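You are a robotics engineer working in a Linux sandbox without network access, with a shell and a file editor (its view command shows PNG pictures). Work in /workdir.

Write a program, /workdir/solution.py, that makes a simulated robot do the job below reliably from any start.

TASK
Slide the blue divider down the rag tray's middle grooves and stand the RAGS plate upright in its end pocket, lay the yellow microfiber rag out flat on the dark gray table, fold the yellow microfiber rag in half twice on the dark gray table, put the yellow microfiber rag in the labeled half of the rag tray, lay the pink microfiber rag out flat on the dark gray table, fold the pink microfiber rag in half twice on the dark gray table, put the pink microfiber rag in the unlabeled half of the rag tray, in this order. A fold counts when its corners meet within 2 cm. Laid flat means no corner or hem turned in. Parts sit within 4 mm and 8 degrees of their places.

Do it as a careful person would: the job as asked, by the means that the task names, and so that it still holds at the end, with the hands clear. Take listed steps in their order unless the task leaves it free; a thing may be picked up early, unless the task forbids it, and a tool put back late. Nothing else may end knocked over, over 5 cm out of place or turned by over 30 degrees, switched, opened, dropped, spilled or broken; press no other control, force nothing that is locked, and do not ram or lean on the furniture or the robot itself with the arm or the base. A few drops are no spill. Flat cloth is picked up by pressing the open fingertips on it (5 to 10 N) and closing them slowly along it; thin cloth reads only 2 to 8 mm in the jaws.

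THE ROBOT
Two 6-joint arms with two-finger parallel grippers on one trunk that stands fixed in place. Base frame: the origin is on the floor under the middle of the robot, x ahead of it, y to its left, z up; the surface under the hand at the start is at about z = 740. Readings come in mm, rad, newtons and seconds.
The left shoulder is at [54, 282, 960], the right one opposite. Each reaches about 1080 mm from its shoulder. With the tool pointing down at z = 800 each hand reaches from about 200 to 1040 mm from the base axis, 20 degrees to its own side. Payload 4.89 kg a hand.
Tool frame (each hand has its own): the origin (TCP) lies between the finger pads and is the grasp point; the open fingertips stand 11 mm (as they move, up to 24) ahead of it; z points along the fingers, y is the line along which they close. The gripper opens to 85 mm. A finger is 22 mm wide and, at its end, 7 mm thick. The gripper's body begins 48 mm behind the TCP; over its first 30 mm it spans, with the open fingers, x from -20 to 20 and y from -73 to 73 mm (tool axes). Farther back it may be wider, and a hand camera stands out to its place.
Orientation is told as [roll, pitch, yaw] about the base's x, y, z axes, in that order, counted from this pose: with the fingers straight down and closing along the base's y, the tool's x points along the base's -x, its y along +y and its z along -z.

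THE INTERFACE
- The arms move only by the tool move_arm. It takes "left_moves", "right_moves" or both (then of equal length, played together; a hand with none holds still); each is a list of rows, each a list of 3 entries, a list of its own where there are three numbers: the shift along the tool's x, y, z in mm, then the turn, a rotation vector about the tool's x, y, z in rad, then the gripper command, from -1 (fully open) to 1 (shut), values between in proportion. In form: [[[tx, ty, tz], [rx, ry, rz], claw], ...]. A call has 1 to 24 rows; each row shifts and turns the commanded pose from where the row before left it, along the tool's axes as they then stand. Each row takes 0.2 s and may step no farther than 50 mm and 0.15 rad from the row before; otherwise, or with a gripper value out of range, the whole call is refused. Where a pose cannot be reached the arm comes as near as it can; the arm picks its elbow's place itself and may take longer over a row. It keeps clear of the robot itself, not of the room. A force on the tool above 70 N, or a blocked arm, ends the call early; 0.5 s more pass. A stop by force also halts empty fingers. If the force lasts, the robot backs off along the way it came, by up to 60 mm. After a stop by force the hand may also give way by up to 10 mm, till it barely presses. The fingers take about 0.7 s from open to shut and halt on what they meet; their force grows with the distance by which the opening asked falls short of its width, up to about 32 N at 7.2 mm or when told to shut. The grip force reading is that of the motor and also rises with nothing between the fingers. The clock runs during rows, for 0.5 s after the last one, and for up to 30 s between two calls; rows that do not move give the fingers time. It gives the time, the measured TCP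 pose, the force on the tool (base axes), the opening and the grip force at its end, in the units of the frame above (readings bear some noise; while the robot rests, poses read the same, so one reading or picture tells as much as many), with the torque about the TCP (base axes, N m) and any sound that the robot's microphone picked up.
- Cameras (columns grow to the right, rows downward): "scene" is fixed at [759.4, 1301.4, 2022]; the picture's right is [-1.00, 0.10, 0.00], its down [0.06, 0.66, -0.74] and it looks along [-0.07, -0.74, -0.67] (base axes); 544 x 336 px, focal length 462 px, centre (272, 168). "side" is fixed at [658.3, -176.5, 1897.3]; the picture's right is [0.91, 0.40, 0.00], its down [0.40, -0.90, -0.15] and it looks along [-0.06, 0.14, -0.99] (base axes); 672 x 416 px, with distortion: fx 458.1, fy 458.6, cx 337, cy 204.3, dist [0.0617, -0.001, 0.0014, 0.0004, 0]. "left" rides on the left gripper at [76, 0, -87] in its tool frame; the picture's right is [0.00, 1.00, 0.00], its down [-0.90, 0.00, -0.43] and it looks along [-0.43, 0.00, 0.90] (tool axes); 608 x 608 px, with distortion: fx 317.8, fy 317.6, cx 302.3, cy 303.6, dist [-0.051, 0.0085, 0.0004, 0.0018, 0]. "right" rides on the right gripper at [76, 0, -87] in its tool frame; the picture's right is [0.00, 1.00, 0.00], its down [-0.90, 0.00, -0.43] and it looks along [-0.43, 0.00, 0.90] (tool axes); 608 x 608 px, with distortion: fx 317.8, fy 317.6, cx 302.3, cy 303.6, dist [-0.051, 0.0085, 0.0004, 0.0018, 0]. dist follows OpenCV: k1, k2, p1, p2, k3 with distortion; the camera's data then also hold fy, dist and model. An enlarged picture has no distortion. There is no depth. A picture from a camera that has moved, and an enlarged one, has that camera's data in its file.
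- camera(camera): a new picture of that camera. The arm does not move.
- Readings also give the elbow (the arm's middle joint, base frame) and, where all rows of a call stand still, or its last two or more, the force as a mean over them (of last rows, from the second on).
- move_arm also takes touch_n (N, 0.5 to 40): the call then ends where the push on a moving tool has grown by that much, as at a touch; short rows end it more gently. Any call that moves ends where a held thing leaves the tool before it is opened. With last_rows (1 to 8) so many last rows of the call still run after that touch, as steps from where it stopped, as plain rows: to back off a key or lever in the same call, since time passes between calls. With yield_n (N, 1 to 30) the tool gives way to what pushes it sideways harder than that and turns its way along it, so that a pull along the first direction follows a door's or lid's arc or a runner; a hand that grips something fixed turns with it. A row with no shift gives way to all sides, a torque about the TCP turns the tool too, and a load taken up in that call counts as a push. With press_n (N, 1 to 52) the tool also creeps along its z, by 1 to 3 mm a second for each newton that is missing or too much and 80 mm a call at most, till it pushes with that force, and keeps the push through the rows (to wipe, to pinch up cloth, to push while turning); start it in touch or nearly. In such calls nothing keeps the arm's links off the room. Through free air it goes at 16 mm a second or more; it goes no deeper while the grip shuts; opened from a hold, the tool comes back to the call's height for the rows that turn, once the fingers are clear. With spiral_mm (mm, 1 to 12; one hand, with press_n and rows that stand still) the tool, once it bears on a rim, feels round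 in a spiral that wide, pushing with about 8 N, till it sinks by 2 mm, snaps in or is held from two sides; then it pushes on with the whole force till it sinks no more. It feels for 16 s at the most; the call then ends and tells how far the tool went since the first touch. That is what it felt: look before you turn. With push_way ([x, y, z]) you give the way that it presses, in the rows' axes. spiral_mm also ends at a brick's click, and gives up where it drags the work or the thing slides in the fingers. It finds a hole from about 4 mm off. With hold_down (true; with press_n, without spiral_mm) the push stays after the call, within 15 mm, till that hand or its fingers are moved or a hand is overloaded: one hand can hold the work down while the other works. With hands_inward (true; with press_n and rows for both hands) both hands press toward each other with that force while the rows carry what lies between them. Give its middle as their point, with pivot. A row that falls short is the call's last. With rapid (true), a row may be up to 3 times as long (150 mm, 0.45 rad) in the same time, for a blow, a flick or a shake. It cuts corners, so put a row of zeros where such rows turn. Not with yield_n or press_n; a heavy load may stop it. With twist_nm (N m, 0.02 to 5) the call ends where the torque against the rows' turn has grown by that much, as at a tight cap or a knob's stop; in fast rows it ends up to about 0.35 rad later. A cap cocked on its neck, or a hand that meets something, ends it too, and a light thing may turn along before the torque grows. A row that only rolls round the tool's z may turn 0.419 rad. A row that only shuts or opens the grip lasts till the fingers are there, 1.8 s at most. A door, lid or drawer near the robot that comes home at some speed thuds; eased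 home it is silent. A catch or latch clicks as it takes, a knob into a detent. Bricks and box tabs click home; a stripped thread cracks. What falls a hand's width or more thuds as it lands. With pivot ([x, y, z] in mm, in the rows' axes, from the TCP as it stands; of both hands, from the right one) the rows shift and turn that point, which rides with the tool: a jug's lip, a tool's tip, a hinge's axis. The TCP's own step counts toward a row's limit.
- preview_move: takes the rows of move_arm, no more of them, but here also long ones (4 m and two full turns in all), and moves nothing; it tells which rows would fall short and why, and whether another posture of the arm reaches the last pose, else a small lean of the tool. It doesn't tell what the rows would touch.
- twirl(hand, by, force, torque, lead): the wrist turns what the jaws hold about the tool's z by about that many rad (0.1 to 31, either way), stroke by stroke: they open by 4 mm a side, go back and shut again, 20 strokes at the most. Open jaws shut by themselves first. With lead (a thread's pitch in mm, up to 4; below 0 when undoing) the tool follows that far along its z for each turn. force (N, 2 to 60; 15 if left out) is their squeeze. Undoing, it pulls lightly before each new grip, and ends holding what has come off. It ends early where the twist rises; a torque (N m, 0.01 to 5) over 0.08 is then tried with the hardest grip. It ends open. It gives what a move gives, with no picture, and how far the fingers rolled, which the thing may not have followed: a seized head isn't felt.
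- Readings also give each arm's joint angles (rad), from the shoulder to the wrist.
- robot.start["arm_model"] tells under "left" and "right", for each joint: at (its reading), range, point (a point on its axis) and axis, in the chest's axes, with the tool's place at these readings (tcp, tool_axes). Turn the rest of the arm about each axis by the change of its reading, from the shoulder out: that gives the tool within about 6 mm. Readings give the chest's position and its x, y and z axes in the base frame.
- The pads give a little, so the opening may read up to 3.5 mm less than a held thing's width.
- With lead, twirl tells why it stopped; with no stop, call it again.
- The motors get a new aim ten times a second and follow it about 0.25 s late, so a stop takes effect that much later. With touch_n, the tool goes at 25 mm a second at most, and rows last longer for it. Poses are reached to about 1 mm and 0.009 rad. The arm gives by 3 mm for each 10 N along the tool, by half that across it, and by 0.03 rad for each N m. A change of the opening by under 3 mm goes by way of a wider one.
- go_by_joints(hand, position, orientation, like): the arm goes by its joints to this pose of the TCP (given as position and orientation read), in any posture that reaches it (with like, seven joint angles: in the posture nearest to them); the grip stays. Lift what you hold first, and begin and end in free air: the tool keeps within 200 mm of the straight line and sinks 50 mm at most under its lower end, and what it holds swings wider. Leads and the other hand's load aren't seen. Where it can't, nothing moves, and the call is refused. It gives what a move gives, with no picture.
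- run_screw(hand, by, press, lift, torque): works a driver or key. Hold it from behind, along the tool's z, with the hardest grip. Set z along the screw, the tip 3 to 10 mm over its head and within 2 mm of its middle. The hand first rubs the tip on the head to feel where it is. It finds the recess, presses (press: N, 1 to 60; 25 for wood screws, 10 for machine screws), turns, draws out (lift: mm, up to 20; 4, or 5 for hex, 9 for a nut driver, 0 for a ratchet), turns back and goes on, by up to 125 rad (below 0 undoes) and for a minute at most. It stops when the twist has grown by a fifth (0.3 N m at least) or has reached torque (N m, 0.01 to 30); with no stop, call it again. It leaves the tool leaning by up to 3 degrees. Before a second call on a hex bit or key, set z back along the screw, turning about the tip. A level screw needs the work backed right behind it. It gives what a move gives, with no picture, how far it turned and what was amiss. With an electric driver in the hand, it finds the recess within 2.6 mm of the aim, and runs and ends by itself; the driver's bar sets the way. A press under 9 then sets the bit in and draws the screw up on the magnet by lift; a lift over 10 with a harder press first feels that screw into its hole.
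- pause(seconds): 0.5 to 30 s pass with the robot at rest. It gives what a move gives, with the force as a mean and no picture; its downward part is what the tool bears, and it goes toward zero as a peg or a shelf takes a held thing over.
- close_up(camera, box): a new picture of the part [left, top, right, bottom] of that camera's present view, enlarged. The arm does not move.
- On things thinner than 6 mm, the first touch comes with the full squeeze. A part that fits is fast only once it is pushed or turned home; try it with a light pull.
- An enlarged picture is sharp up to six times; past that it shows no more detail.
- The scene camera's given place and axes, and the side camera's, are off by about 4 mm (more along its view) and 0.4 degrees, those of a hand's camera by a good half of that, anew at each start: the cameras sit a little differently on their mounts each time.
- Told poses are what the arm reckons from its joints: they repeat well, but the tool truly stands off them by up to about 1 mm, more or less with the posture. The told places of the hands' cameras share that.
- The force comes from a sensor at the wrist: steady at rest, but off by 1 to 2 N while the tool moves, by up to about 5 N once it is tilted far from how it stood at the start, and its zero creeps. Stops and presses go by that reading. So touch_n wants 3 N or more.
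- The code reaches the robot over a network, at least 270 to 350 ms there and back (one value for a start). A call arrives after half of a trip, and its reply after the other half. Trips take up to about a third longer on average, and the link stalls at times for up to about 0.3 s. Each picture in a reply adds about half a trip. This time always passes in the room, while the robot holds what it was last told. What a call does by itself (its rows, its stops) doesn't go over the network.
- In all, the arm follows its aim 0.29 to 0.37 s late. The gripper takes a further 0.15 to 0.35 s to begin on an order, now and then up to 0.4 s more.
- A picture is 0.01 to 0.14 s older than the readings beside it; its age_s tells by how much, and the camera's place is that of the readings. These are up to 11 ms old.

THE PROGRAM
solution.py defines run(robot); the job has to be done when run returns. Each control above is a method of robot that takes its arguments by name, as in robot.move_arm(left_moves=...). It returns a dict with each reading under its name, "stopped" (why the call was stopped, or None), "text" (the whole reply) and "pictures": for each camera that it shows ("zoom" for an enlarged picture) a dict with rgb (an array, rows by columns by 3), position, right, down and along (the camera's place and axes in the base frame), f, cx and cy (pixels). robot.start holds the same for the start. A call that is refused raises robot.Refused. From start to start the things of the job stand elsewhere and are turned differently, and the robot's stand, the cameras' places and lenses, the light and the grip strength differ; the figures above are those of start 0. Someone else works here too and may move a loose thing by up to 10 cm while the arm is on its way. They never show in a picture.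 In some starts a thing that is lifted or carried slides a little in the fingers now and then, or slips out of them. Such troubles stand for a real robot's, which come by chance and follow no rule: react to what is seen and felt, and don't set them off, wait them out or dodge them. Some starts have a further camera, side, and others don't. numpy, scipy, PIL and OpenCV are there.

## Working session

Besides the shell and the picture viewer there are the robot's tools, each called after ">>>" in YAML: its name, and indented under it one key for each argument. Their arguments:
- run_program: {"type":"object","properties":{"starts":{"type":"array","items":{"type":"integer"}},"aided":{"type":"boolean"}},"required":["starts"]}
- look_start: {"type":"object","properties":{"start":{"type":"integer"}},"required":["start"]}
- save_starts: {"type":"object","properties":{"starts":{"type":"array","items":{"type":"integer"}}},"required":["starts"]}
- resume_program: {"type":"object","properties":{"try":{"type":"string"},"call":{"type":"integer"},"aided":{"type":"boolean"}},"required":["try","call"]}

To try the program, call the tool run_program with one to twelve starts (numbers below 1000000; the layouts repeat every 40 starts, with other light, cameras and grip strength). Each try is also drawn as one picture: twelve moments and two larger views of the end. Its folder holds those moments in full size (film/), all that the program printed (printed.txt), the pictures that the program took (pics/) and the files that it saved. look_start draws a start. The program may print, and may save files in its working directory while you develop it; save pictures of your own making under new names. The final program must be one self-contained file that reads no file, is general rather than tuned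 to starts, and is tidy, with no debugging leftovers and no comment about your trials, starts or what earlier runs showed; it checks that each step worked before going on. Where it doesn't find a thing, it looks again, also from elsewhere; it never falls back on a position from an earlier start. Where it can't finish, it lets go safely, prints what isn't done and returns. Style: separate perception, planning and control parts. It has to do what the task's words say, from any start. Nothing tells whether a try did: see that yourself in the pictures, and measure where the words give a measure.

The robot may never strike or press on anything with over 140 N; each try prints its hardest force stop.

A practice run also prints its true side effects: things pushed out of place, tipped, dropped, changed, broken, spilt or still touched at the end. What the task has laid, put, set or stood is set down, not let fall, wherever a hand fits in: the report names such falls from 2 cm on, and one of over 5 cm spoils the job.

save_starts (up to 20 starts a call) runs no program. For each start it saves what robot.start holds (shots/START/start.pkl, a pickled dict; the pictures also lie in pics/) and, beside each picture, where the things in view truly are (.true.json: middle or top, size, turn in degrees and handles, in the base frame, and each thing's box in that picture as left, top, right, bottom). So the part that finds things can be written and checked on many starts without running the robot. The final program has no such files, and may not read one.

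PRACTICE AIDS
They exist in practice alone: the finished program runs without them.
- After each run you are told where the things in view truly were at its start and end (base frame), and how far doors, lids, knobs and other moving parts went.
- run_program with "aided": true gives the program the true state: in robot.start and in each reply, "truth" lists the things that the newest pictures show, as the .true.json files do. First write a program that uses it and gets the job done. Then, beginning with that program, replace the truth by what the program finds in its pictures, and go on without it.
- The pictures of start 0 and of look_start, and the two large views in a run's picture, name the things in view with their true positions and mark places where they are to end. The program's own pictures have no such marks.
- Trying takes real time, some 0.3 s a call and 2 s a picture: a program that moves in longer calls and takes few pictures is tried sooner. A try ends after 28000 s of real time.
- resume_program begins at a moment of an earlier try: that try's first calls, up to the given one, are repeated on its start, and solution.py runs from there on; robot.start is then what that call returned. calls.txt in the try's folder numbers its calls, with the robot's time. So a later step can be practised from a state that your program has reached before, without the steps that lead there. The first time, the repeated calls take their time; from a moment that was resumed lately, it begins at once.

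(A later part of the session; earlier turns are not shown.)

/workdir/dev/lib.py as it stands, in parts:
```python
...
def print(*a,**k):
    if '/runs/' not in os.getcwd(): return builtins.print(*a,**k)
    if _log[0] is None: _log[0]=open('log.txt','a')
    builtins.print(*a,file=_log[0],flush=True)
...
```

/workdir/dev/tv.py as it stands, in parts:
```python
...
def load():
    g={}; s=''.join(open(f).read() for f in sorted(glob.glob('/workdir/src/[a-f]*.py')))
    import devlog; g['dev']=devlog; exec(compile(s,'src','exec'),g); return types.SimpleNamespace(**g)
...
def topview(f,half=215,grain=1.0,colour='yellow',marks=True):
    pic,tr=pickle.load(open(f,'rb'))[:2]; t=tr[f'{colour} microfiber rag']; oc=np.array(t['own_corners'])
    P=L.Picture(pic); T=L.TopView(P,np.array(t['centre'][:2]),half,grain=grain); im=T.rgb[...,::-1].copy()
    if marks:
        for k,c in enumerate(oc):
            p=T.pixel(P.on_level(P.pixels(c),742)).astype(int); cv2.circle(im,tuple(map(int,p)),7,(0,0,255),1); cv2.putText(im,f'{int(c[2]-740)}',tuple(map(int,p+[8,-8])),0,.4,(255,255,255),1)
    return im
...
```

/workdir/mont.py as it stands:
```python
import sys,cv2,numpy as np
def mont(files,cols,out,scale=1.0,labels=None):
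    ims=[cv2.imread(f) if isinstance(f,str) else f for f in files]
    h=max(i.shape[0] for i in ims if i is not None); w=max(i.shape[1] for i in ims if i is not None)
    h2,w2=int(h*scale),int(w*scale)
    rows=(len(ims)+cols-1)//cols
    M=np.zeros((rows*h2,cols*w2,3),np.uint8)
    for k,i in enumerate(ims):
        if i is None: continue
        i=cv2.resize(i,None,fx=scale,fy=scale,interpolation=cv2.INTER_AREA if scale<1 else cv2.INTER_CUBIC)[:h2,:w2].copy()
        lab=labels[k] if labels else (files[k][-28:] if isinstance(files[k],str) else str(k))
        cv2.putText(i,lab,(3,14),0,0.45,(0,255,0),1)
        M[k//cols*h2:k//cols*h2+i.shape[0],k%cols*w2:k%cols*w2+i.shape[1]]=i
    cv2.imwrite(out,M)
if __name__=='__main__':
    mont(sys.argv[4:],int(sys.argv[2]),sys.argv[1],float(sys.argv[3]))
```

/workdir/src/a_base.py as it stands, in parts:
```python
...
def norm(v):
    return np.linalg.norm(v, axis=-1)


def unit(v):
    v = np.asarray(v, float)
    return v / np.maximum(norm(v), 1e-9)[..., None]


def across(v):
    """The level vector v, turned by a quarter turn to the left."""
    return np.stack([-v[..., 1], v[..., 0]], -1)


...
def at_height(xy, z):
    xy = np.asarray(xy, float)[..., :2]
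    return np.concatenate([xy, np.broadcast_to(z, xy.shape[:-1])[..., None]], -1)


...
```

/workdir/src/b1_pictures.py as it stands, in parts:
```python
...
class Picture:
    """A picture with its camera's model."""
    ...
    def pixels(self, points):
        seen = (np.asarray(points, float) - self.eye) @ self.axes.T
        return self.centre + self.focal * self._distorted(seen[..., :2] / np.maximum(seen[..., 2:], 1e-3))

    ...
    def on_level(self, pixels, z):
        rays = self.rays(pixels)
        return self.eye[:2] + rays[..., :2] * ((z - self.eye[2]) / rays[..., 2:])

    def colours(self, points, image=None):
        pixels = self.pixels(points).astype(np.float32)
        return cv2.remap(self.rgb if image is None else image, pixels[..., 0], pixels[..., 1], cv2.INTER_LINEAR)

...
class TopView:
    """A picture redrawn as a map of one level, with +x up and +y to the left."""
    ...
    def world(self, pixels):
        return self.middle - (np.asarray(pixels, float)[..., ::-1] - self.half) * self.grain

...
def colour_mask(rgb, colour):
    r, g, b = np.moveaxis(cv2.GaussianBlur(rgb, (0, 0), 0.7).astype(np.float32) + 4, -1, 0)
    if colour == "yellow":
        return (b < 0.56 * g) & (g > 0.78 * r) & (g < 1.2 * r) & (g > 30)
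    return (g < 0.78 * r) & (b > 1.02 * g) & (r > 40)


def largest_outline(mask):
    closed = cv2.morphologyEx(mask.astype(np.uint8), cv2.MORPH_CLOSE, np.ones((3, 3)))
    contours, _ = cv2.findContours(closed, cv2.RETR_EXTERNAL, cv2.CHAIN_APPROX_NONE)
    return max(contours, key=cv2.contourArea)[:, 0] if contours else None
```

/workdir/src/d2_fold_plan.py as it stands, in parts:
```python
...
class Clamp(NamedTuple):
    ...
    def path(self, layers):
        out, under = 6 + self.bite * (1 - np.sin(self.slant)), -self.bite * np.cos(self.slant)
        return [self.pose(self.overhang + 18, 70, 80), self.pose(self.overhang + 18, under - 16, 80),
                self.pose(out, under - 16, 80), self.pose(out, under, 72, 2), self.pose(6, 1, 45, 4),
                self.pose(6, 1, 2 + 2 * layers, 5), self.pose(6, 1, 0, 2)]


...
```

>>> run_program:
  starts: [0,1,2,3,4,6,7,8,9,10,12,13]
  aided: true

```text
start 0: the program ran to its end; ended at 26 s after 20 calls; force stops 0; side effects: none; picture: runs/028_start0/film.png
truly, at the start (base frame, mm): rag tray middle [617.0, -273.0, 765.0], turned -9.0 degrees; tray divider middle [838.0, 7.0, 775.0], turned -99.0 degrees; label plate middle [794.0, 13.0, 775.0], turned -99.0 degrees; yellow microfiber rag middle [556.0, 321.0, 761.0], its own corners [[596.0, 382.0, 741.0], [510.0, 313.0, 748.0], [464.0, 215.0, 741.0], [642.0, 342.0, 744.0]], 31% lying open; dark gray table top [700.0, -5.0, 740.0], turned -90.0 degrees; labeled half of the rag tray top [602.0, -363.0, 743.0], turned -9.0 degrees; pink microfiber rag middle [807.0, 263.0, 764.0], its own corners [[825.0, 380.0, 741.0], [810.0, 277.0, 741.0], [911.0, 203.0, 761.0], [759.0, 257.0, 741.0]], 27% lying open; unlabeled half of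 the rag tray top [634.0, -174.0, 743.0], turned -9.0 degrees; divider holder middle [816.0, 10.0, 754.0], turned -99.0 degrees
truly, at the end (base frame, mm): rag tray middle [617.0, -273.0, 765.0], turned -9.0 degrees; tray divider middle [838.0, 7.0, 775.0], turned -99.0 degrees; label plate middle [794.0, 13.0, 775.0], turned -99.0 degrees; yellow microfiber rag middle [556.0, 321.0, 761.0], its own corners [[596.0, 382.0, 741.0], [510.0, 313.0, 748.0], [464.0, 215.0, 741.0], [642.0, 342.0, 744.0]], 31% lying open; dark gray table top [700.0, -5.0, 740.0], turned -90.0 degrees; labeled half of the rag tray top [602.0, -363.0, 743.0], turned -9.0 degrees; pink microfiber rag middle [807.0, 263.0, 764.0], its own corners [[825.0, 380.0, 741.0], [810.0, 277.0, 741.0], [911.0, 203.0, 761.0], [759.0, 257.0, 741.0]], 27% lying open; unlabeled half of the rag tray top [634.0, -174.0, 743.0], turned -9.0 degrees; divider holder middle [816.0, 10.0, 754.0], turned -99.0 degrees

start 1: the program ran to its end; ended at 24 s after 20 calls; force stops 0; side effects: none; picture: runs/028_start1/film.png
truly, at the start (base frame, mm): rag tray middle [753.0, -412.0, 765.0], turned -83.0 degrees; tray divider middle [877.0, -129.0, 775.0], turned -71.0 degrees; label plate middle [836.0, -143.0, 775.0], turned -71.0 degrees; yellow microfiber rag middle [533.0, 157.0, 759.0], its own corners [[533.0, 233.0, 741.0], [498.0, 135.0, 743.0], [546.0, 9.0, 741.0], [589.0, 225.0, 743.0]], 30% lying open; dark gray table top [700.0, -105.0, 740.0], turned -90.0 degrees; labeled half of the rag tray top [662.0, -423.0, 743.0], turned -83.0 degrees; pink microfiber rag middle [757.0, 266.0, 761.0], its own corners [[822.0, 342.0, 741.0], [768.0, 272.0, 741.0], [840.0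, 173.0, 741.0], [665.0, 192.0, 745.0]], 26% lying open; unlabeled half of the rag tray top [853.0, -400.0, 743.0], turned -83.0 degrees
truly, at the end (base frame, mm): rag tray middle [753.0, -412.0, 765.0], turned -83.0 degrees; tray divider middle [877.0, -129.0, 775.0], turned -71.0 degrees; label plate middle [836.0, -143.0, 775.0], turned -71.0 degrees; yellow microfiber rag middle [533.0, 157.0, 759.0], its own corners [[533.0, 233.0, 741.0], [498.0, 135.0, 743.0], [546.0, 9.0, 741.0], [589.0, 225.0, 743.0]], 30% lying open; dark gray table top [700.0, -105.0, 740.0], turned -90.0 degrees; labeled half of the rag tray top [662.0, -423.0, 743.0], turned -83.0 degrees; pink microfiber rag middle [757.0, 266.0, 761.0], its own corners [[822.0, 342.0, 741.0], [768.0, 272.0, 741.0], [840.0, 173.0, 741.0], [665.0, 192.0, 745.0]], 26% lying open; unlabeled half of the rag tray top [853.0, -400.0, 743.0], turned -83.0 degrees; divider holder middle [857.0, -136.0, 754.0], turned -71.0 degrees

start 2: the program ran to its end; ended at 27 s after 20 calls; force stops 0; side effects: none; picture: runs/028_start2/film.png
truly, at the start (base frame, mm): rag tray middle [715.0, -385.0, 765.0], turned -33.0 degrees; tray divider middle [869.0, -21.0, 775.0], turned -83.0 degrees; label plate middle [825.0, -26.0, 775.0], turned -83.0 degrees; yellow microfiber rag middle [539.0, 327.0, 760.0], its own corners [[536.0, 416.0, 741.0], [493.0, 324.0, 741.0], [516.0, 176.0, 741.0], [589.0, 387.0, 742.0]], 30% lying open; dark gray table top [700.0, -5.0, 740.0], turned -90.0 degrees; labeled half of the rag tray top [665.0, -462.0, 743.0], turned -33.0 degrees; pink microfiber rag middle [835.0, 343.0, 762.0], its own corners [[784.0, 451.0, 741.0], [821.0, 342.0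, 741.0], [956.0, 310.0, 745.0], [775.0, 317.0, 741.0]], 24% lying open; unlabeled half of the rag tray top [769.0, -300.0, 743.0], turned -33.0 degrees
truly, at the end (base frame, mm): rag tray middle [715.0, -385.0, 765.0], turned -33.0 degrees; tray divider middle [869.0, -21.0, 775.0], turned -83.0 degrees; label plate middle [825.0, -26.0, 775.0], turned -83.0 degrees; yellow microfiber rag middle [539.0, 327.0, 760.0], its own corners [[536.0, 416.0, 741.0], [493.0, 324.0, 741.0], [516.0, 176.0, 741.0], [589.0, 387.0, 742.0]], 30% lying open; dark gray table top [700.0, -5.0, 740.0], turned -90.0 degrees; labeled half of the rag tray top [665.0, -462.0, 743.0], turned -33.0 degrees; pink microfiber rag middle [835.0, 343.0, 762.0], its own corners [[784.0, 451.0, 741.0], [821.0, 342.0, 741.0], [956.0, 310.0, 745.0], [775.0, 317.0, 741.0]], 24% lying open; unlabeled half of the rag tray top [769.0, -300.0, 743.0], turned -33.0 degrees; divider holder middle [847.0, -24.0, 754.0], turned -83.0 degrees

start 3: the program ran to its end; ended at 24 s after 20 calls; force stops 0; side effects: none; picture: runs/028_start3/film.png
truly, at the start (base frame, mm): rag tray middle [766.0, -413.0, 765.0], turned 83.0 degrees; tray divider middle [908.0, -7.0, 775.0], turned -86.0 degrees; label plate middle [864.0, -10.0, 775.0], turned -86.0 degrees; yellow microfiber rag middle [617.0, 240.0, 758.0], its own corners [[654.0, 318.0, 741.0], [562.0, 261.0, 741.0], [574.0, 95.0, 741.0], [688.0, 288.0, 741.0]], 31% lying open; dark gray table top [800.0, -55.0, 740.0], turned -90.0 degrees; labeled half of the rag tray top [856.0, -424.0, 743.0], turned 83.0 degrees; pink microfiber rag middle [847.0, 234.0, 764.0], its own corners [[825.0, 339.0, 741.0], [861.0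, 236.0, 741.0], [950.0, 196.0, 741.0], [761.0, 220.0, 741.0]], 23% lying open; unlabeled half of the rag tray top [666.0, -400.0, 743.0], turned 83.0 degrees; divider holder middle [886.0, -8.0, 754.0], turned -86.0 degrees
truly, at the end (base frame, mm): rag tray middle [766.0, -413.0, 765.0], turned 83.0 degrees; tray divider middle [908.0, -7.0, 775.0], turned -86.0 degrees; label plate middle [864.0, -10.0, 775.0], turned -86.0 degrees; yellow microfiber rag middle [617.0, 240.0, 758.0], its own corners [[654.0, 318.0, 741.0], [562.0, 261.0, 741.0], [574.0, 95.0, 741.0], [688.0, 288.0, 741.0]], 31% lying open; dark gray table top [800.0, -55.0, 740.0], turned -90.0 degrees; labeled half of the rag tray top [856.0, -424.0, 743.0], turned 83.0 degrees; pink microfiber rag middle [847.0, 234.0, 764.0], its own corners [[825.0, 339.0, 741.0], [861.0, 236.0, 741.0], [950.0, 196.0, 741.0], [761.0, 220.0, 741.0]], 23% lying open; unlabeled half of the rag tray top [666.0, -400.0, 743.0], turned 83.0 degrees; divider holder middle [886.0, -8.0, 754.0], turned -86.0 degrees

start 4: the program ran to its end; ended at 23 s after 17 calls; force stops 0; side effects: none; picture: runs/028_start4/film.png
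truly, at the start (base frame, mm): rag tray middle [746.0, -334.0, 765.0], turned 108.0 degrees; tray divider middle [850.0, -38.0, 775.0], turned -55.0 degrees; label plate middle [814.0, -63.0, 775.0], turned -55.0 degrees; yellow microfiber rag middle [589.0, 303.0, 757.0], its own corners [[563.0, 397.0, 741.0], [544.0, 294.0, 741.0], [637.0, 156.0, 741.0], [626.0, 370.0, 743.0]], 33% lying open; dark gray table top [750.0, -5.0, 740.0], turned -90.0 degrees; labeled half of the rag tray top [833.0, -306.0, 743.0], turned 108.0 degrees; pink microfiber rag middle [841.0, 272.0, 763.0], its own corners [[866.0, 374.0, 741.0], [850.0, 279.0, 741.0], [960.0, 200.0, 741.0], [782.0, 244.0, 741.0]], 29% lying open; unlabeled half of the rag tray top [651.0, -366.0, 743.0], turned 108.0 degrees; divider holder middle [832.0, -50.0, 754.0], turned -55.0 degrees
truly, at the end (base frame, mm): rag tray middle [746.0, -334.0, 765.0], turned 108.0 degrees; tray divider middle [850.0, -38.0, 775.0], turned -55.0 degrees; label plate middle [814.0, -63.0, 775.0], turned -55.0 degrees; yellow microfiber rag middle [589.0, 303.0, 757.0], its own corners [[563.0, 397.0, 741.0], [544.0, 294.0, 741.0], [637.0, 156.0, 741.0], [626.0, 370.0, 743.0]], 33% lying open; dark gray table top [750.0, -5.0, 740.0], turned -90.0 degrees; labeled half of the rag tray top [833.0, -306.0, 743.0], turned 108.0 degrees; pink microfiber rag middle [841.0, 272.0, 763.0], its own corners [[866.0, 374.0, 741.0], [850.0, 279.0, 741.0], [960.0, 200.0, 741.0], [782.0, 244.0, 741.0]], 29% lying open; unlabeled half of the rag tray top [651.0, -366.0, 743.0], turned 108.0 degrees; divider holder middle [832.0, -50.0, 754.0], turned -55.0 degrees

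start 6: the program ran to its end; ended at 21 s after 15 calls; force stops 0; side effects: none; picture: runs/028_start6/film.png
truly, at the start (base frame, mm): rag tray middle [792.0, -442.0, 765.0], turned -18.0 degrees; tray divider middle [850.0, -96.0, 775.0], turned -122.0 degrees; label plate middle [813.0, -73.0, 775.0], turned -122.0 degrees; yellow microfiber rag middle [725.0, 274.0, 767.0], its own corners [[769.0, 344.0, 741.0], [685.0, 264.0, 746.0], [668.0, 153.0, 741.0], [768.0, 310.0, 741.0]], 26% lying open; dark gray table top [850.0, -55.0, 740.0], turned -90.0 degrees; labeled half of the rag tray top [764.0, -529.0, 743.0], turned -18.0 degrees; pink microfiber rag middle [923.0, 236.0, 764.0], its own corners [[948.0, 333.0, 741.0], [936.0, 232.0, 741.0], [1002.0, 152.0, 741.0], [837.0, 180.0, 743.0]], 23% lying open; unlabeled half of the rag tray top [822.0, -346.0, 743.0], turned -18.0 degrees; divider holder middle [832.0, -84.0, 754.0], turned -122.0 degrees
truly, at the end (base frame, mm): rag tray middle [792.0, -442.0, 765.0], turned -18.0 degrees; tray divider middle [850.0, -96.0, 775.0], turned -122.0 degrees; label plate middle [813.0, -73.0, 775.0], turned -122.0 degrees; yellow microfiber rag middle [725.0, 274.0, 767.0], its own corners [[769.0, 344.0, 741.0], [685.0, 264.0, 746.0], [668.0, 153.0, 741.0], [768.0, 310.0, 741.0]], 26% lying open; dark gray table top [850.0, -55.0, 740.0], turned -90.0 degrees; labeled half of the rag tray top [764.0, -529.0, 743.0], turned -18.0 degrees; pink microfiber rag middle [923.0, 236.0, 764.0], its own corners [[948.0, 333.0, 741.0], [936.0, 232.0, 741.0], [1002.0, 152.0, 741.0], [837.0, 180.0, 743.0]], 23% lying open; unlabeled half of the rag tray top [822.0, -346.0, 743.0],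 turned -18.0 degrees; divider holder middle [832.0, -84.0, 754.0], turned -122.0 degrees

start 7: the program ran to its end; ended at 22 s after 17 calls; force stops 0; side effects: none; picture: runs/028_start7/film.png
truly, at the start (base frame, mm): rag tray middle [670.0, -326.0, 765.0], turned -56.0 degrees; tray divider middle [763.0, -8.0, 775.0], turned -95.0 degrees; label plate middle [720.0, -4.0, 775.0], turned -95.0 degrees; yellow microfiber rag middle [534.0, 355.0, 759.0], its own corners [[542.0, 440.0, 741.0], [491.0, 356.0, 741.0], [503.0, 211.0, 741.0], [614.0, 416.0, 743.0]], 32% lying open; dark gray table top [650.0, 45.0, 740.0], turned -90.0 degrees; labeled half of the rag tray top [594.0, -377.0, 743.0], turned -56.0 degrees; pink microfiber rag middle [739.0, 392.0, 760.0], its own corners [[748.0, 521.0, 741.0], [730.0, 417.0, 741.0], [839.0, 326.0, 767.0], [669.0, 376.0, 741.0]], 28% lying open; unlabeled half of the rag tray top [753.0, -270.0, 743.0], turned -56.0 degrees; divider holder middle [741.0, -6.0, 754.0], turned -95.0 degrees
truly, at the end (base frame, mm): rag tray middle [670.0, -326.0, 765.0], turned -56.0 degrees; tray divider middle [763.0, -8.0, 775.0], turned -95.0 degrees; label plate middle [720.0, -4.0, 775.0], turned -95.0 degrees; yellow microfiber rag middle [534.0, 355.0, 759.0], its own corners [[542.0, 440.0, 741.0], [491.0, 356.0, 741.0], [503.0, 211.0, 741.0], [614.0, 416.0, 743.0]], 32% lying open; dark gray table top [650.0, 45.0, 740.0], turned -90.0 degrees; labeled half of the rag tray top [594.0, -377.0, 743.0], turned -56.0 degrees; pink microfiber rag middle [739.0, 392.0, 760.0], its own corners [[748.0, 521.0, 741.0], [730.0, 417.0, 741.0], [839.0, 326.0, 767.0], [669.0, 376.0, 741.0]],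 28% lying open; unlabeled half of the rag tray top [753.0, -270.0, 743.0], turned -56.0 degrees; divider holder middle [741.0, -6.0, 754.0], turned -95.0 degrees

start 8: the program ran to its end; ended at 24 s after 17 calls; force stops 0; side effects: none; picture: runs/028_start8/film.png
truly, at the start (base frame, mm): rag tray middle [769.0, -401.0, 765.0], turned -98.0 degrees; tray divider middle [829.0, -33.0, 775.0], turned -110.0 degrees; label plate middle [787.0, -18.0, 775.0], turned -110.0 degrees; yellow microfiber rag middle [686.0, 245.0, 761.0], its own corners [[711.0, 330.0, 741.0], [652.0, 240.0, 747.0], [613.0, 119.0, 741.0], [762.0, 282.0, 742.0]], 30% lying open; dark gray table top [800.0, -55.0, 740.0], turned -90.0 degrees; labeled half of the rag tray top [679.0, -389.0, 743.0], turned -98.0 degrees; pink microfiber rag middle [926.0, 251.0, 761.0], its own corners [[928.0, 360.0, 741.0], [925.0, 275.0, 741.0], [1038.0, 178.0, 741.0], [832.0, 189.0, 743.0]], 28% lying open; unlabeled half of the rag tray top [869.0, -415.0, 743.0], turned -98.0 degrees
truly, at the end (base frame, mm): rag tray middle [769.0, -401.0, 765.0], turned -98.0 degrees; tray divider middle [829.0, -33.0, 775.0], turned -110.0 degrees; label plate middle [787.0, -18.0, 775.0], turned -110.0 degrees; yellow microfiber rag middle [686.0, 245.0, 761.0], its own corners [[711.0, 330.0, 741.0], [652.0, 240.0, 747.0], [613.0, 119.0, 741.0], [762.0, 282.0, 742.0]], 30% lying open; dark gray table top [800.0, -55.0, 740.0], turned -90.0 degrees; labeled half of the rag tray top [679.0, -389.0, 743.0], turned -98.0 degrees; pink microfiber rag middle [926.0, 251.0, 761.0], its own corners [[928.0, 360.0, 741.0], [925.0, 275.0, 741.0], [1038.0, 178.0, 741.0], [832.0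, 189.0, 743.0]], 28% lying open; unlabeled half of the rag tray top [869.0, -415.0, 743.0], turned -98.0 degrees; divider holder middle [808.0, -25.0, 754.0], turned -110.0 degrees

start 9: the program ran to its end; ended at 19 s after 15 calls; force stops 0; side effects: none; picture: runs/028_start9/film.png
truly, at the start (base frame, mm): rag tray middle [669.0, -468.0, 765.0], turned -10.0 degrees; tray divider middle [738.0, -119.0, 775.0], turned -75.0 degrees; label plate middle [695.0, -131.0, 775.0], turned -75.0 degrees; yellow microfiber rag middle [529.0, 298.0, 756.0], its own corners [[520.0, 374.0, 741.0], [487.0, 282.0, 741.0], [580.0, 147.0, 741.0], [563.0, 379.0, 742.0]], 33% lying open; dark gray table top [650.0, -55.0, 740.0], turned -90.0 degrees; labeled half of the rag tray top [654.0, -558.0, 743.0], turned -10.0 degrees; pink microfiber rag middle [746.0, 198.0, 762.0], its own corners [[785.0, 298.0, 741.0], [743.0, 197.0, 741.0], [828.0, 130.0, 741.0], [640.0, 183.0, 743.0]], 26% lying open; unlabeled half of the rag tray top [685.0, -369.0, 743.0], turned -10.0 degrees; divider holder middle [717.0, -125.0, 754.0], turned -75.0 degrees
truly, at the end (base frame, mm): rag tray middle [669.0, -468.0, 765.0], turned -10.0 degrees; tray divider middle [738.0, -119.0, 775.0], turned -75.0 degrees; label plate middle [695.0, -131.0, 775.0], turned -75.0 degrees; yellow microfiber rag middle [529.0, 298.0, 756.0], its own corners [[520.0, 374.0, 741.0], [487.0, 282.0, 741.0], [580.0, 147.0, 741.0], [563.0, 379.0, 742.0]], 33% lying open; dark gray table top [650.0, -55.0, 740.0], turned -90.0 degrees; labeled half of the rag tray top [654.0, -558.0, 743.0], turned -10.0 degrees; pink microfiber rag middle [746.0, 198.0, 762.0], its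 own corners [[785.0, 298.0, 741.0], [743.0, 197.0, 741.0], [828.0, 130.0, 741.0], [640.0, 183.0, 743.0]], 26% lying open; unlabeled half of the rag tray top [685.0, -369.0, 743.0], turned -10.0 degrees; divider holder middle [717.0, -125.0, 754.0], turned -75.0 degrees

start 10: the program ran to its end; ended at 22 s after 17 calls; force stops 0; side effects: none; picture: runs/028_start10/film.png
truly, at the start (base frame, mm): rag tray middle [723.0, -376.0, 765.0], turned 5.0 degrees; tray divider middle [957.0, -251.0, 775.0], turned -114.0 degrees; label plate middle [917.0, -233.0, 775.0], turned -114.0 degrees; yellow microfiber rag middle [704.0, 215.0, 760.0], its own corners [[717.0, 301.0, 741.0], [674.0, 205.0, 741.0], [678.0, 98.0, 754.0], [763.0, 289.0, 741.0]], 29% lying open; dark gray table top [850.0, -105.0, 740.0], turned -90.0 degrees; labeled half of the rag tray top [731.0, -467.0, 743.0], turned 5.0 degrees; pink microfiber rag middle [927.0, 273.0, 761.0], its own corners [[877.0, 375.0, 741.0], [915.0, 268.0, 741.0], [1039.0, 235.0, 741.0], [862.0, 240.0, 741.0]], 25% lying open; unlabeled half of the rag tray top [714.0, -276.0, 743.0], turned 5.0 degrees; divider holder middle [937.0, -242.0, 754.0], turned -114.0 degrees
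truly, at the end (base frame, mm): rag tray middle [723.0, -376.0, 765.0], turned 5.0 degrees; tray divider middle [957.0, -251.0, 775.0], turned -114.0 degrees; label plate middle [917.0, -233.0, 775.0], turned -114.0 degrees; yellow microfiber rag middle [704.0, 215.0, 760.0], its own corners [[717.0, 301.0, 741.0], [674.0, 205.0, 741.0], [678.0, 98.0, 754.0], [763.0, 289.0, 741.0]], 29% lying open; dark gray table top [850.0, -105.0, 740.0], turned -90.0 degrees; labeled half of the rag tray top [731.0, -467.0, 743.0], turned 5.0 degrees; pink microfiber rag middle [927.0, 273.0, 761.0], its own corners [[877.0, 375.0, 741.0], [915.0, 268.0, 741.0], [1039.0, 235.0, 741.0], [862.0, 240.0, 741.0]], 25% lying open; unlabeled half of the rag tray top [714.0, -276.0, 743.0], turned 5.0 degrees; divider holder middle [937.0, -242.0, 754.0], turned -114.0 degrees

start 12: the program ran to its end; ended at 24 s after 17 calls; force stops 0; side effects: none; picture: runs/028_start12/film.png
truly, at the start (base frame, mm): rag tray middle [688.0, -290.0, 765.0], turned -54.0 degrees; tray divider middle [855.0, 38.0, 775.0], turned -82.0 degrees; label plate middle [811.0, 32.0, 775.0], turned -82.0 degrees; yellow microfiber rag middle [515.0, 381.0, 762.0], its own corners [[512.0, 457.0, 741.0], [490.0, 357.0, 755.0], [522.0, 236.0, 741.0], [558.0, 439.0, 743.0]], 28% lying open; dark gray table top [700.0, 45.0, 740.0], turned -90.0 degrees; labeled half of the rag tray top [614.0, -344.0, 743.0], turned -54.0 degrees; pink microfiber rag middle [710.0, 380.0, 760.0], its own corners [[725.0, 474.0, 741.0], [704.0, 380.0, 741.0], [792.0, 286.0, 765.0], [623.0, 348.0, 742.0]], 25% lying open; unlabeled half of the rag tray top [769.0, -231.0, 743.0], turned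 -54.0 degrees
truly, at the end (base frame, mm): rag tray middle [688.0, -290.0, 765.0], turned -54.0 degrees; tray divider middle [855.0, 38.0, 775.0], turned -82.0 degrees; label plate middle [811.0, 32.0, 775.0], turned -82.0 degrees; yellow microfiber rag middle [515.0, 381.0, 762.0], its own corners [[512.0, 457.0, 741.0], [490.0, 357.0, 755.0], [522.0, 236.0, 741.0], [558.0, 439.0, 743.0]], 28% lying open; dark gray table top [700.0, 45.0, 740.0], turned -90.0 degrees; labeled half of the rag tray top [614.0, -344.0, 743.0], turned -54.0 degrees; pink microfiber rag middle [710.0, 380.0, 760.0], its own corners [[725.0, 474.0, 741.0], [704.0, 380.0, 741.0], [792.0, 286.0, 765.0], [623.0, 348.0, 742.0]], 25% lying open; unlabeled half of the rag tray top [769.0, -231.0, 743.0], turned -54.0 degrees; divider holder middle [833.0, 35.0, 754.0], turned -82.0 degrees

start 13: the program ran to its end; ended at 25 s after 17 calls; force stops 0; side effects: none; picture: runs/028_start13/film.png
truly, at the start (base frame, mm): rag tray middle [753.0, -483.0, 765.0], turned 58.0 degrees; tray divider middle [886.0, -134.0, 775.0], turned -76.0 degrees; label plate middle [843.0, -144.0, 775.0], turned -76.0 degrees; yellow microfiber rag middle [641.0, 159.0, 760.0], its own corners [[607.0, 255.0, 741.0], [592.0, 148.0, 741.0], [693.0, 23.0, 741.0], [661.0, 239.0, 741.0]], 30% lying open; dark gray table top [800.0, -105.0, 740.0], turned -90.0 degrees; labeled half of the rag tray top [830.0, -532.0, 743.0], turned 58.0 degrees; pink microfiber rag middle [868.0, 230.0, 762.0], its own corners [[833.0, 349.0, 741.0], [866.0, 232.0, 741.0], [987.0, 190.0, 744.0], [795.0, 171.0, 742.0]], 26% lying open; unlabeled half of the rag tray top [668.0, -430.0, 743.0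], turned 58.0 degrees; divider holder middle [865.0, -139.0, 754.0], turned -76.0 degrees
truly, at the end (base frame, mm): rag tray middle [753.0, -483.0, 765.0], turned 58.0 degrees; tray divider middle [886.0, -134.0, 775.0], turned -76.0 degrees; label plate middle [843.0, -144.0, 775.0], turned -76.0 degrees; yellow microfiber rag middle [641.0, 159.0, 760.0], its own corners [[607.0, 255.0, 741.0], [592.0, 148.0, 741.0], [693.0, 23.0, 741.0], [661.0, 239.0, 741.0]], 30% lying open; dark gray table top [800.0, -105.0, 740.0], turned -90.0 degrees; labeled half of the rag tray top [830.0, -532.0, 743.0], turned 58.0 degrees; pink microfiber rag middle [868.0, 230.0, 762.0], its own corners [[833.0, 349.0, 741.0], [866.0, 232.0, 741.0], [987.0, 190.0, 744.0], [795.0, 171.0, 742.0]], 26% lying open; unlabeled half of the rag tray top [668.0, -430.0, 743.0], turned 58.0 degrees; divider holder middle [865.0, -139.0, 754.0], turned -76.0 degrees
```

```bash
cd /workdir; cat > tmp/vv.py <<'E'
import sys,glob; sys.path.insert(0,'dev'); from tv import *
fs=sorted(glob.glob('runs/028_*/*_pink.pkl'))
mont([topview(f,150,.65,'pink') for f in fs],4,'v/a.png',1,[f[5:-4] for f in fs])
E
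python3 tmp/vv.py; python3 mont.py v/b.png 4 0.75 runs/028_start0/*{wide,tray,groove,pocket,holder}*.jpg
```

```text
(no output)
```

View /workdir/v/a.png

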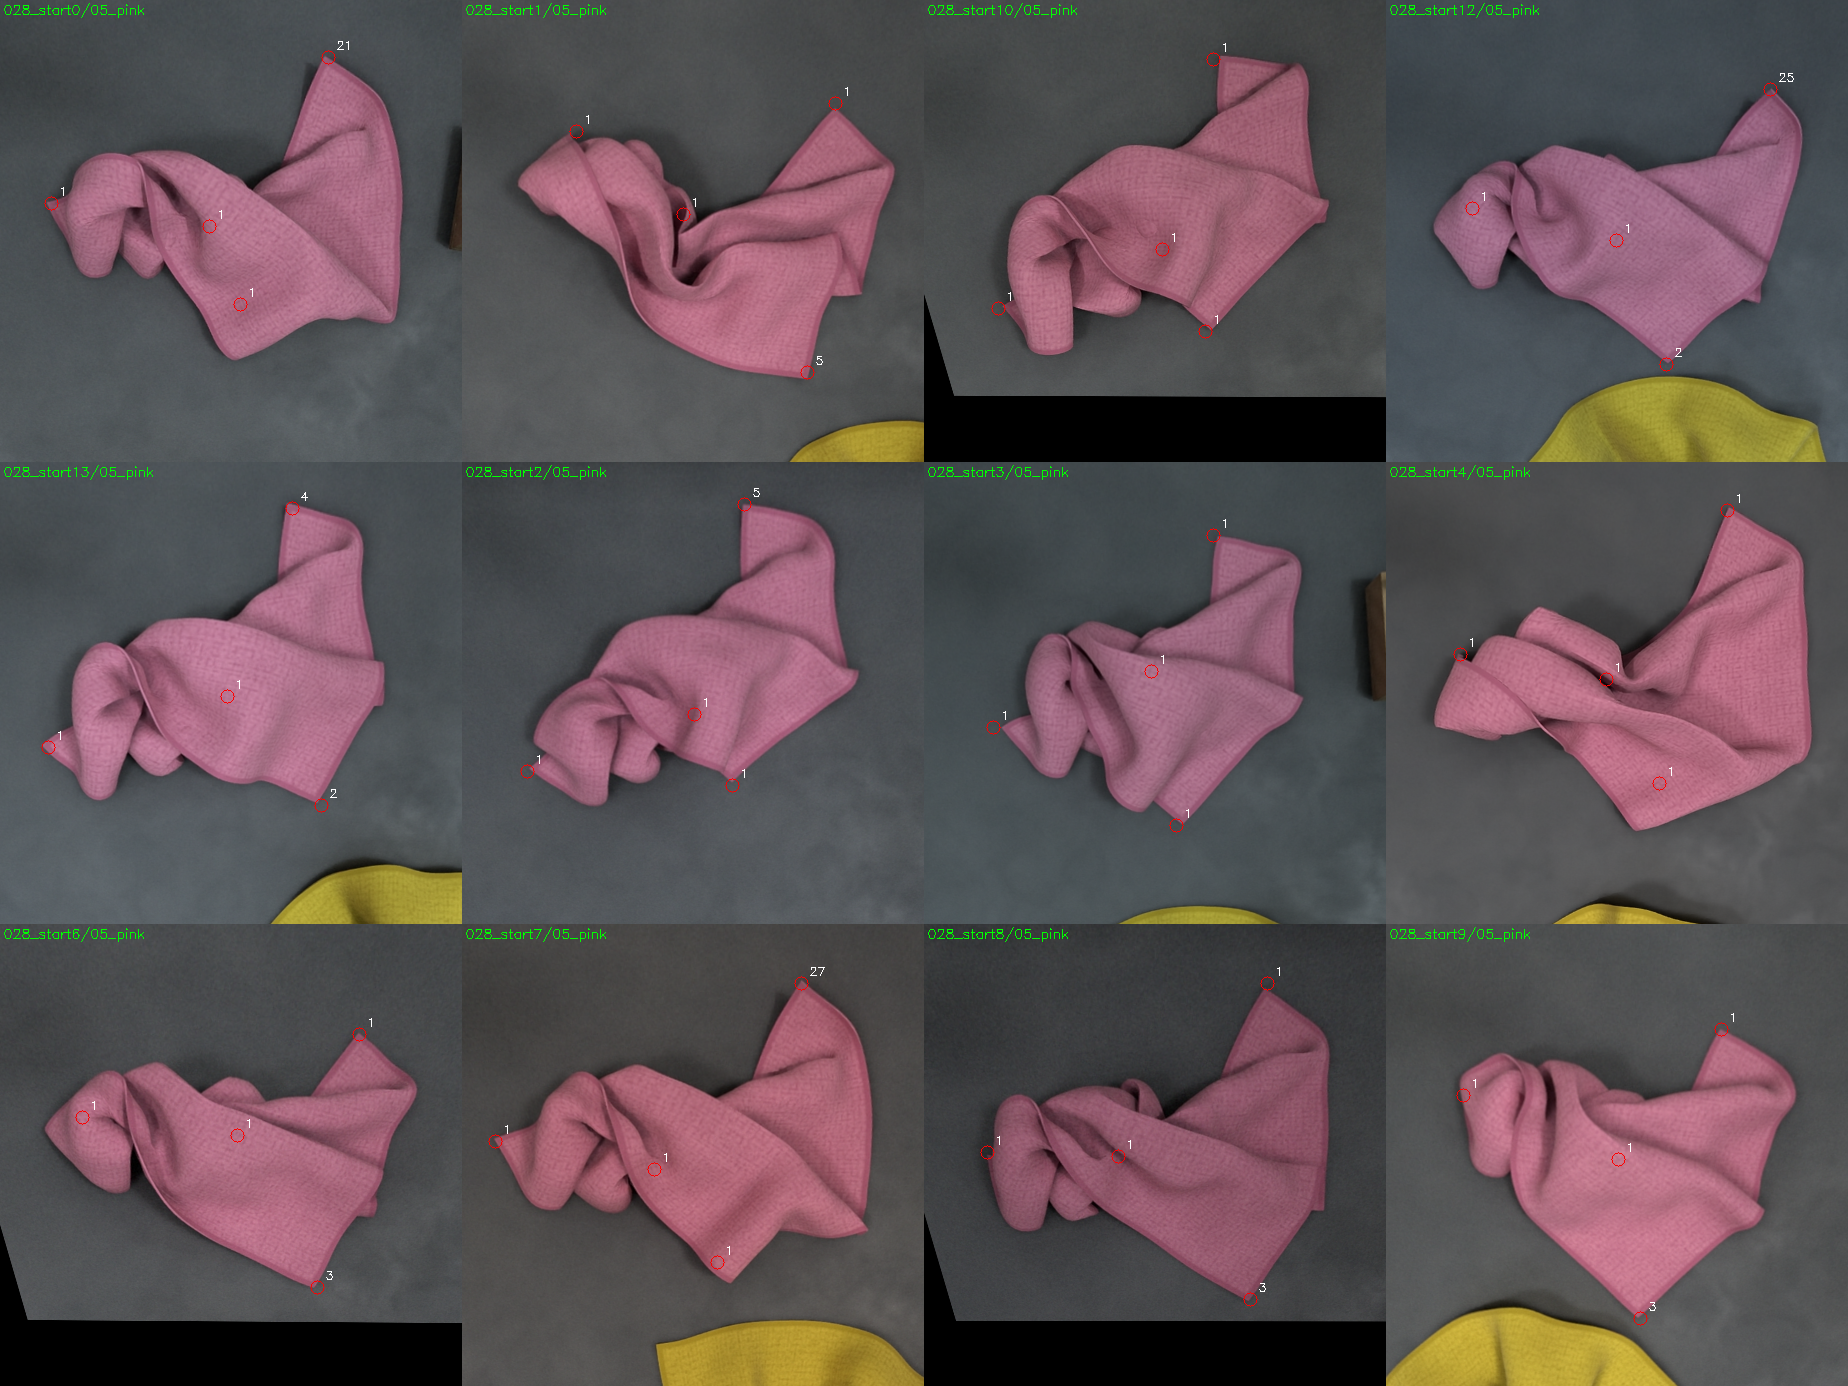

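View /workdir/v/b.png

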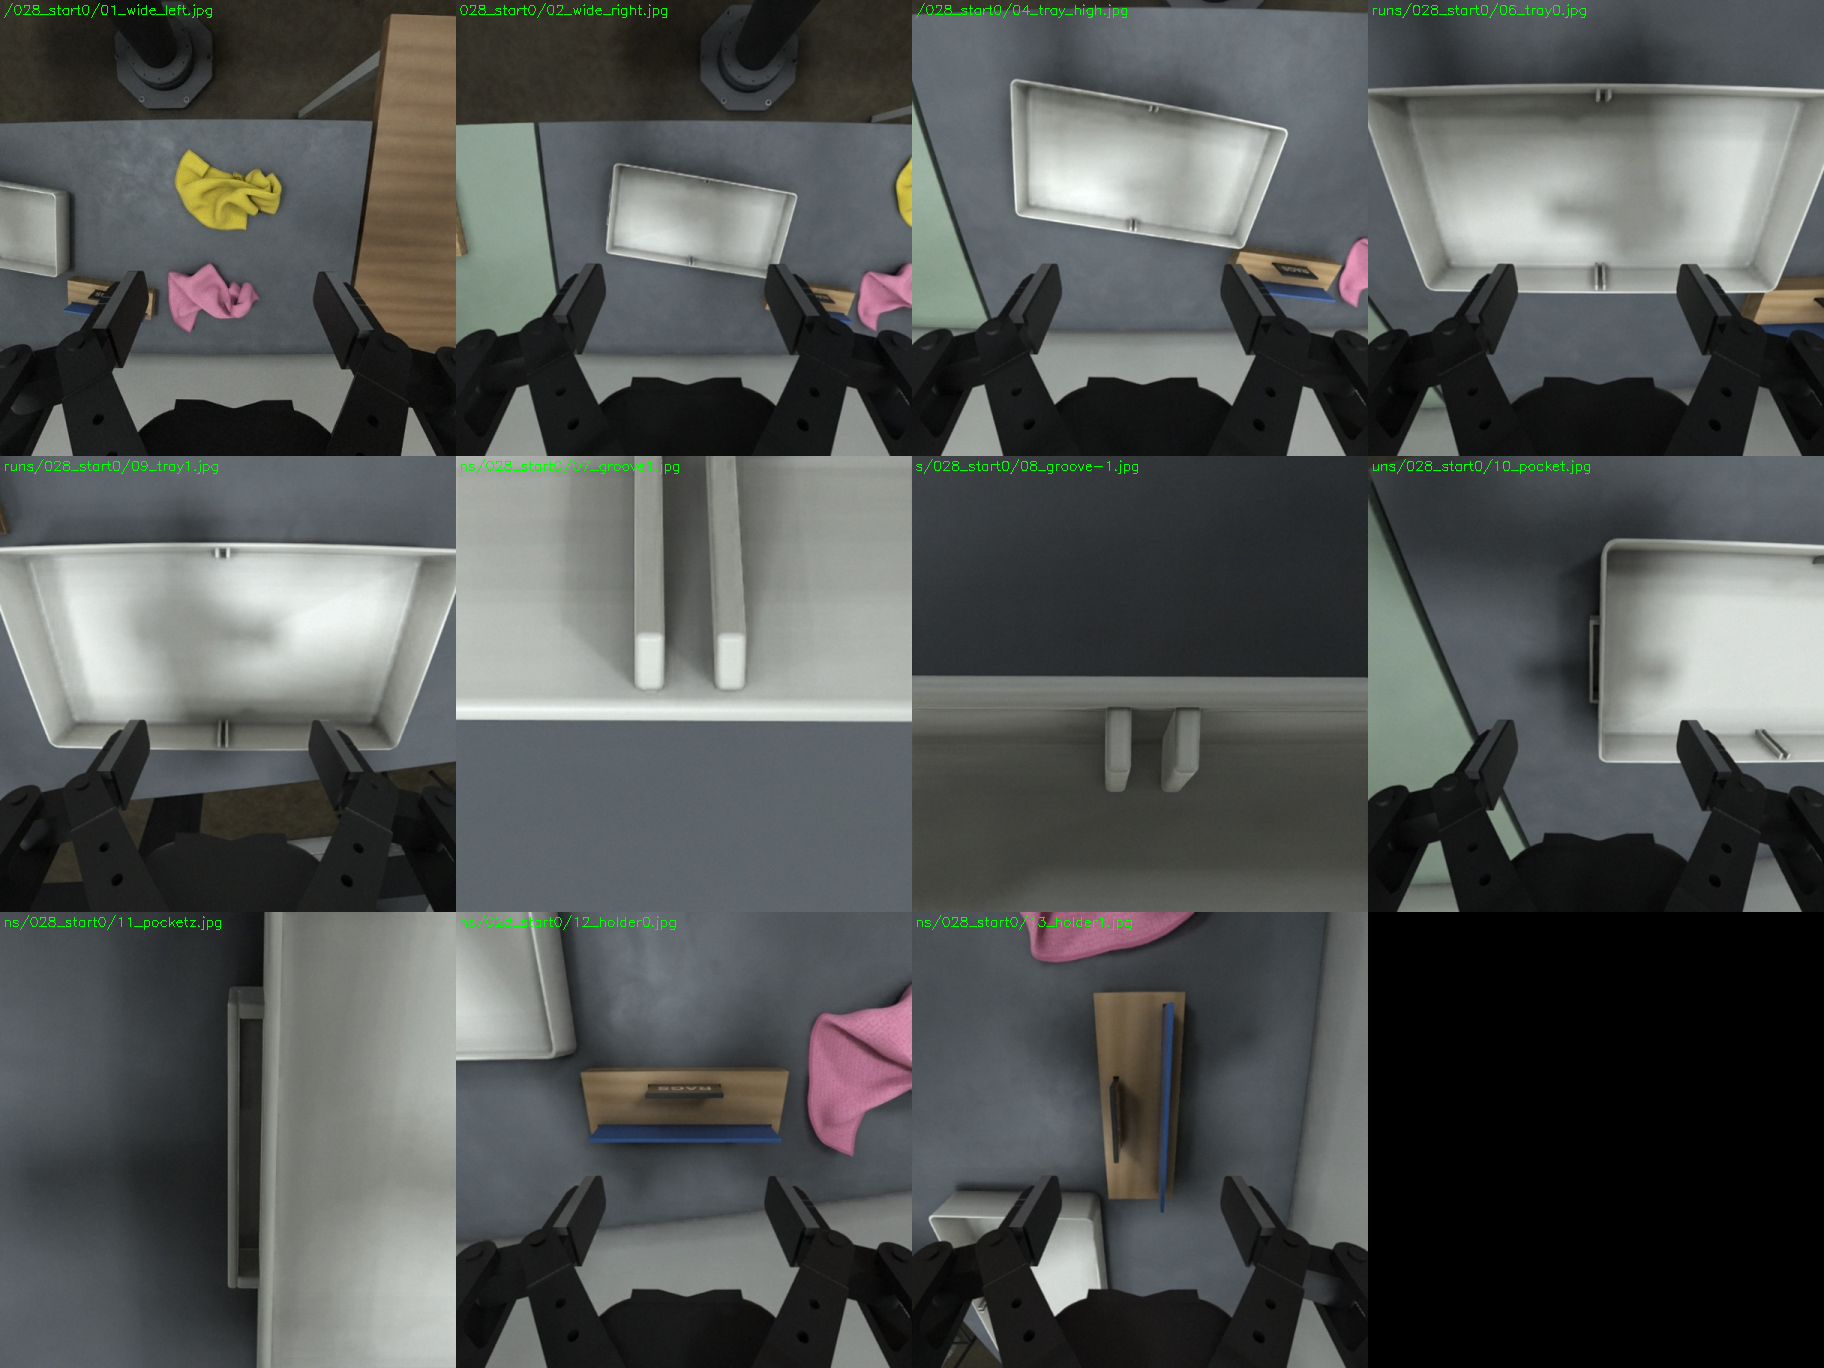

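```bash
cd /workdir; cat > tmp/hem.py <<'E'
import sys,glob; sys.path.insert(0,'dev'); from tv import *
from scipy import ndimage
def outline(f,colour,grain=.5):
    pic,tr=pickle.load(open(f,'rb'))[:2]; t=tr[f'{colour} microfiber rag']; P=L.Picture(pic)
    T=L.TopView(P,np.array(t['centre'][:2]),260,grain=grain); px=L.largest_outline(L.colour_mask(T.rgb,colour)); o=T.world(px)
    o=ndimage.gaussian_filter1d(o,2,axis=0,mode='wrap'); s=np.r_[0,np.cumsum(L.norm(np.diff(np.vstack([o,o[:1]]),axis=0)))]
    k=np.arange(0,s[-1],1.); o=np.stack([np.interp(k,s[:-1],o[:,i]) for i in(0,1)],-1)
    if cv2.contourArea(o.astype(np.float32),True)<0: o=o[::-1]
    n=L.across(L.unit(np.roll(o,-3,0)-np.roll(o,3,0)))
    oc=P.on_level(P.pixels(np.array(t['own_corners'])),742)
    return P,o,n,oc
if __name__=='__main__':
    rows=[]
    for f in sorted(glob.glob('runs/028_*/*_pink.pkl'))[:6]+sorted(glob.glob('runs/028_*/*_yellow.pkl'))[:8]:
        c='pink' if 'pink' in f else 'yellow'; P,o,n,oc=outline(f,c); d=np.arange(-3,15,.5)
        im=P.colours(L.at_height(o[None]+n[None]*d[:,None,None],742)); im=cv2.resize(im,None,fx=2,fy=2)[...,::-1].copy()
        im=np.clip((im-im.mean((0,1)))*2.+im.mean((0,1)),0,255).astype(np.uint8)
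        for q in oc:
            i=np.argmin(L.norm(o-q))
            if L.norm(o[i]-q)<8: cv2.line(im,(2*int(i),0),(2*int(i),10),(0,0,255),3)
        r=np.zeros((78,1900,3),np.uint8); r[:72,:min(1900,im.shape[1])]=im[:,:1900]; rows.append(r)
    cv2.imwrite('v/a.png',np.vstack(rows))
    for f,c in(('runs/011_start5/06_flat.pkl','yellow'),):
        P,o,n,oc=outline(f,c); d=np.arange(-2,12,1.); print(np.c_[d,P.colours(L.at_height(o[None]+n[None]*d[:,None,None],742)).mean(1)])
    P,o,n,oc=outline('runs/028_start6/05_pink.pkl','pink'); i=np.argmin(L.norm(o-oc[3])); j=(np.arange(-60,-10)+i)%len(o); print(np.c_[d,P.colours(L.at_height(o[None,j]+n[None,j]*d[:,None,None],742)).mean(1)])
E
python3 tmp/hem.py
```

```text
[[ -2.   77.3  79.6  75.2]
 [ -1.   78.3  76.3  55.4]
 [  0.  134.7 124.   63.9]
 [  1.  160.7 143.8  53.5]
 [  2.  159.2 140.8  40.8]
 [  3.  163.4 144.9  41.6]
 [  4.  175.1 157.   50.6]
 [  5.  181.1 163.4  54.7]
 [  6.  181.9 164.2  54.9]
 [  7.  180.4 162.7  53.3]
 [  8.  180.2 162.5  52.9]
 [  9.  181.9 164.1  54.3]
 [ 10.  182.4 164.6  54.6]
 [ 11.  181.6 163.7  53.8]]
[[ -2.   72.5  73.5  75.2]
 [ -1.   68.2  67.4  69.6]
 [  0.   88.5  62.6  71.7]
 [  1.  160.7  93.3 116.1]
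 [  2.  163.   89.  114.1]
 [  3.  162.8  89.1 114.2]
 [  4.  172.8 100.1 124.2]
 [  5.  179.5 107.7 131.1]
 [  6.  181.4 109.9 133.6]
 [  7.  185.7 114.2 137.8]
 [  8.  180.9 109.4 133. ]
 [  9.  185.2 113.5 137.1]
 [ 10.  185.1 113.4 137.3]
 [ 11.  183.8 112.1 135.7]]
```

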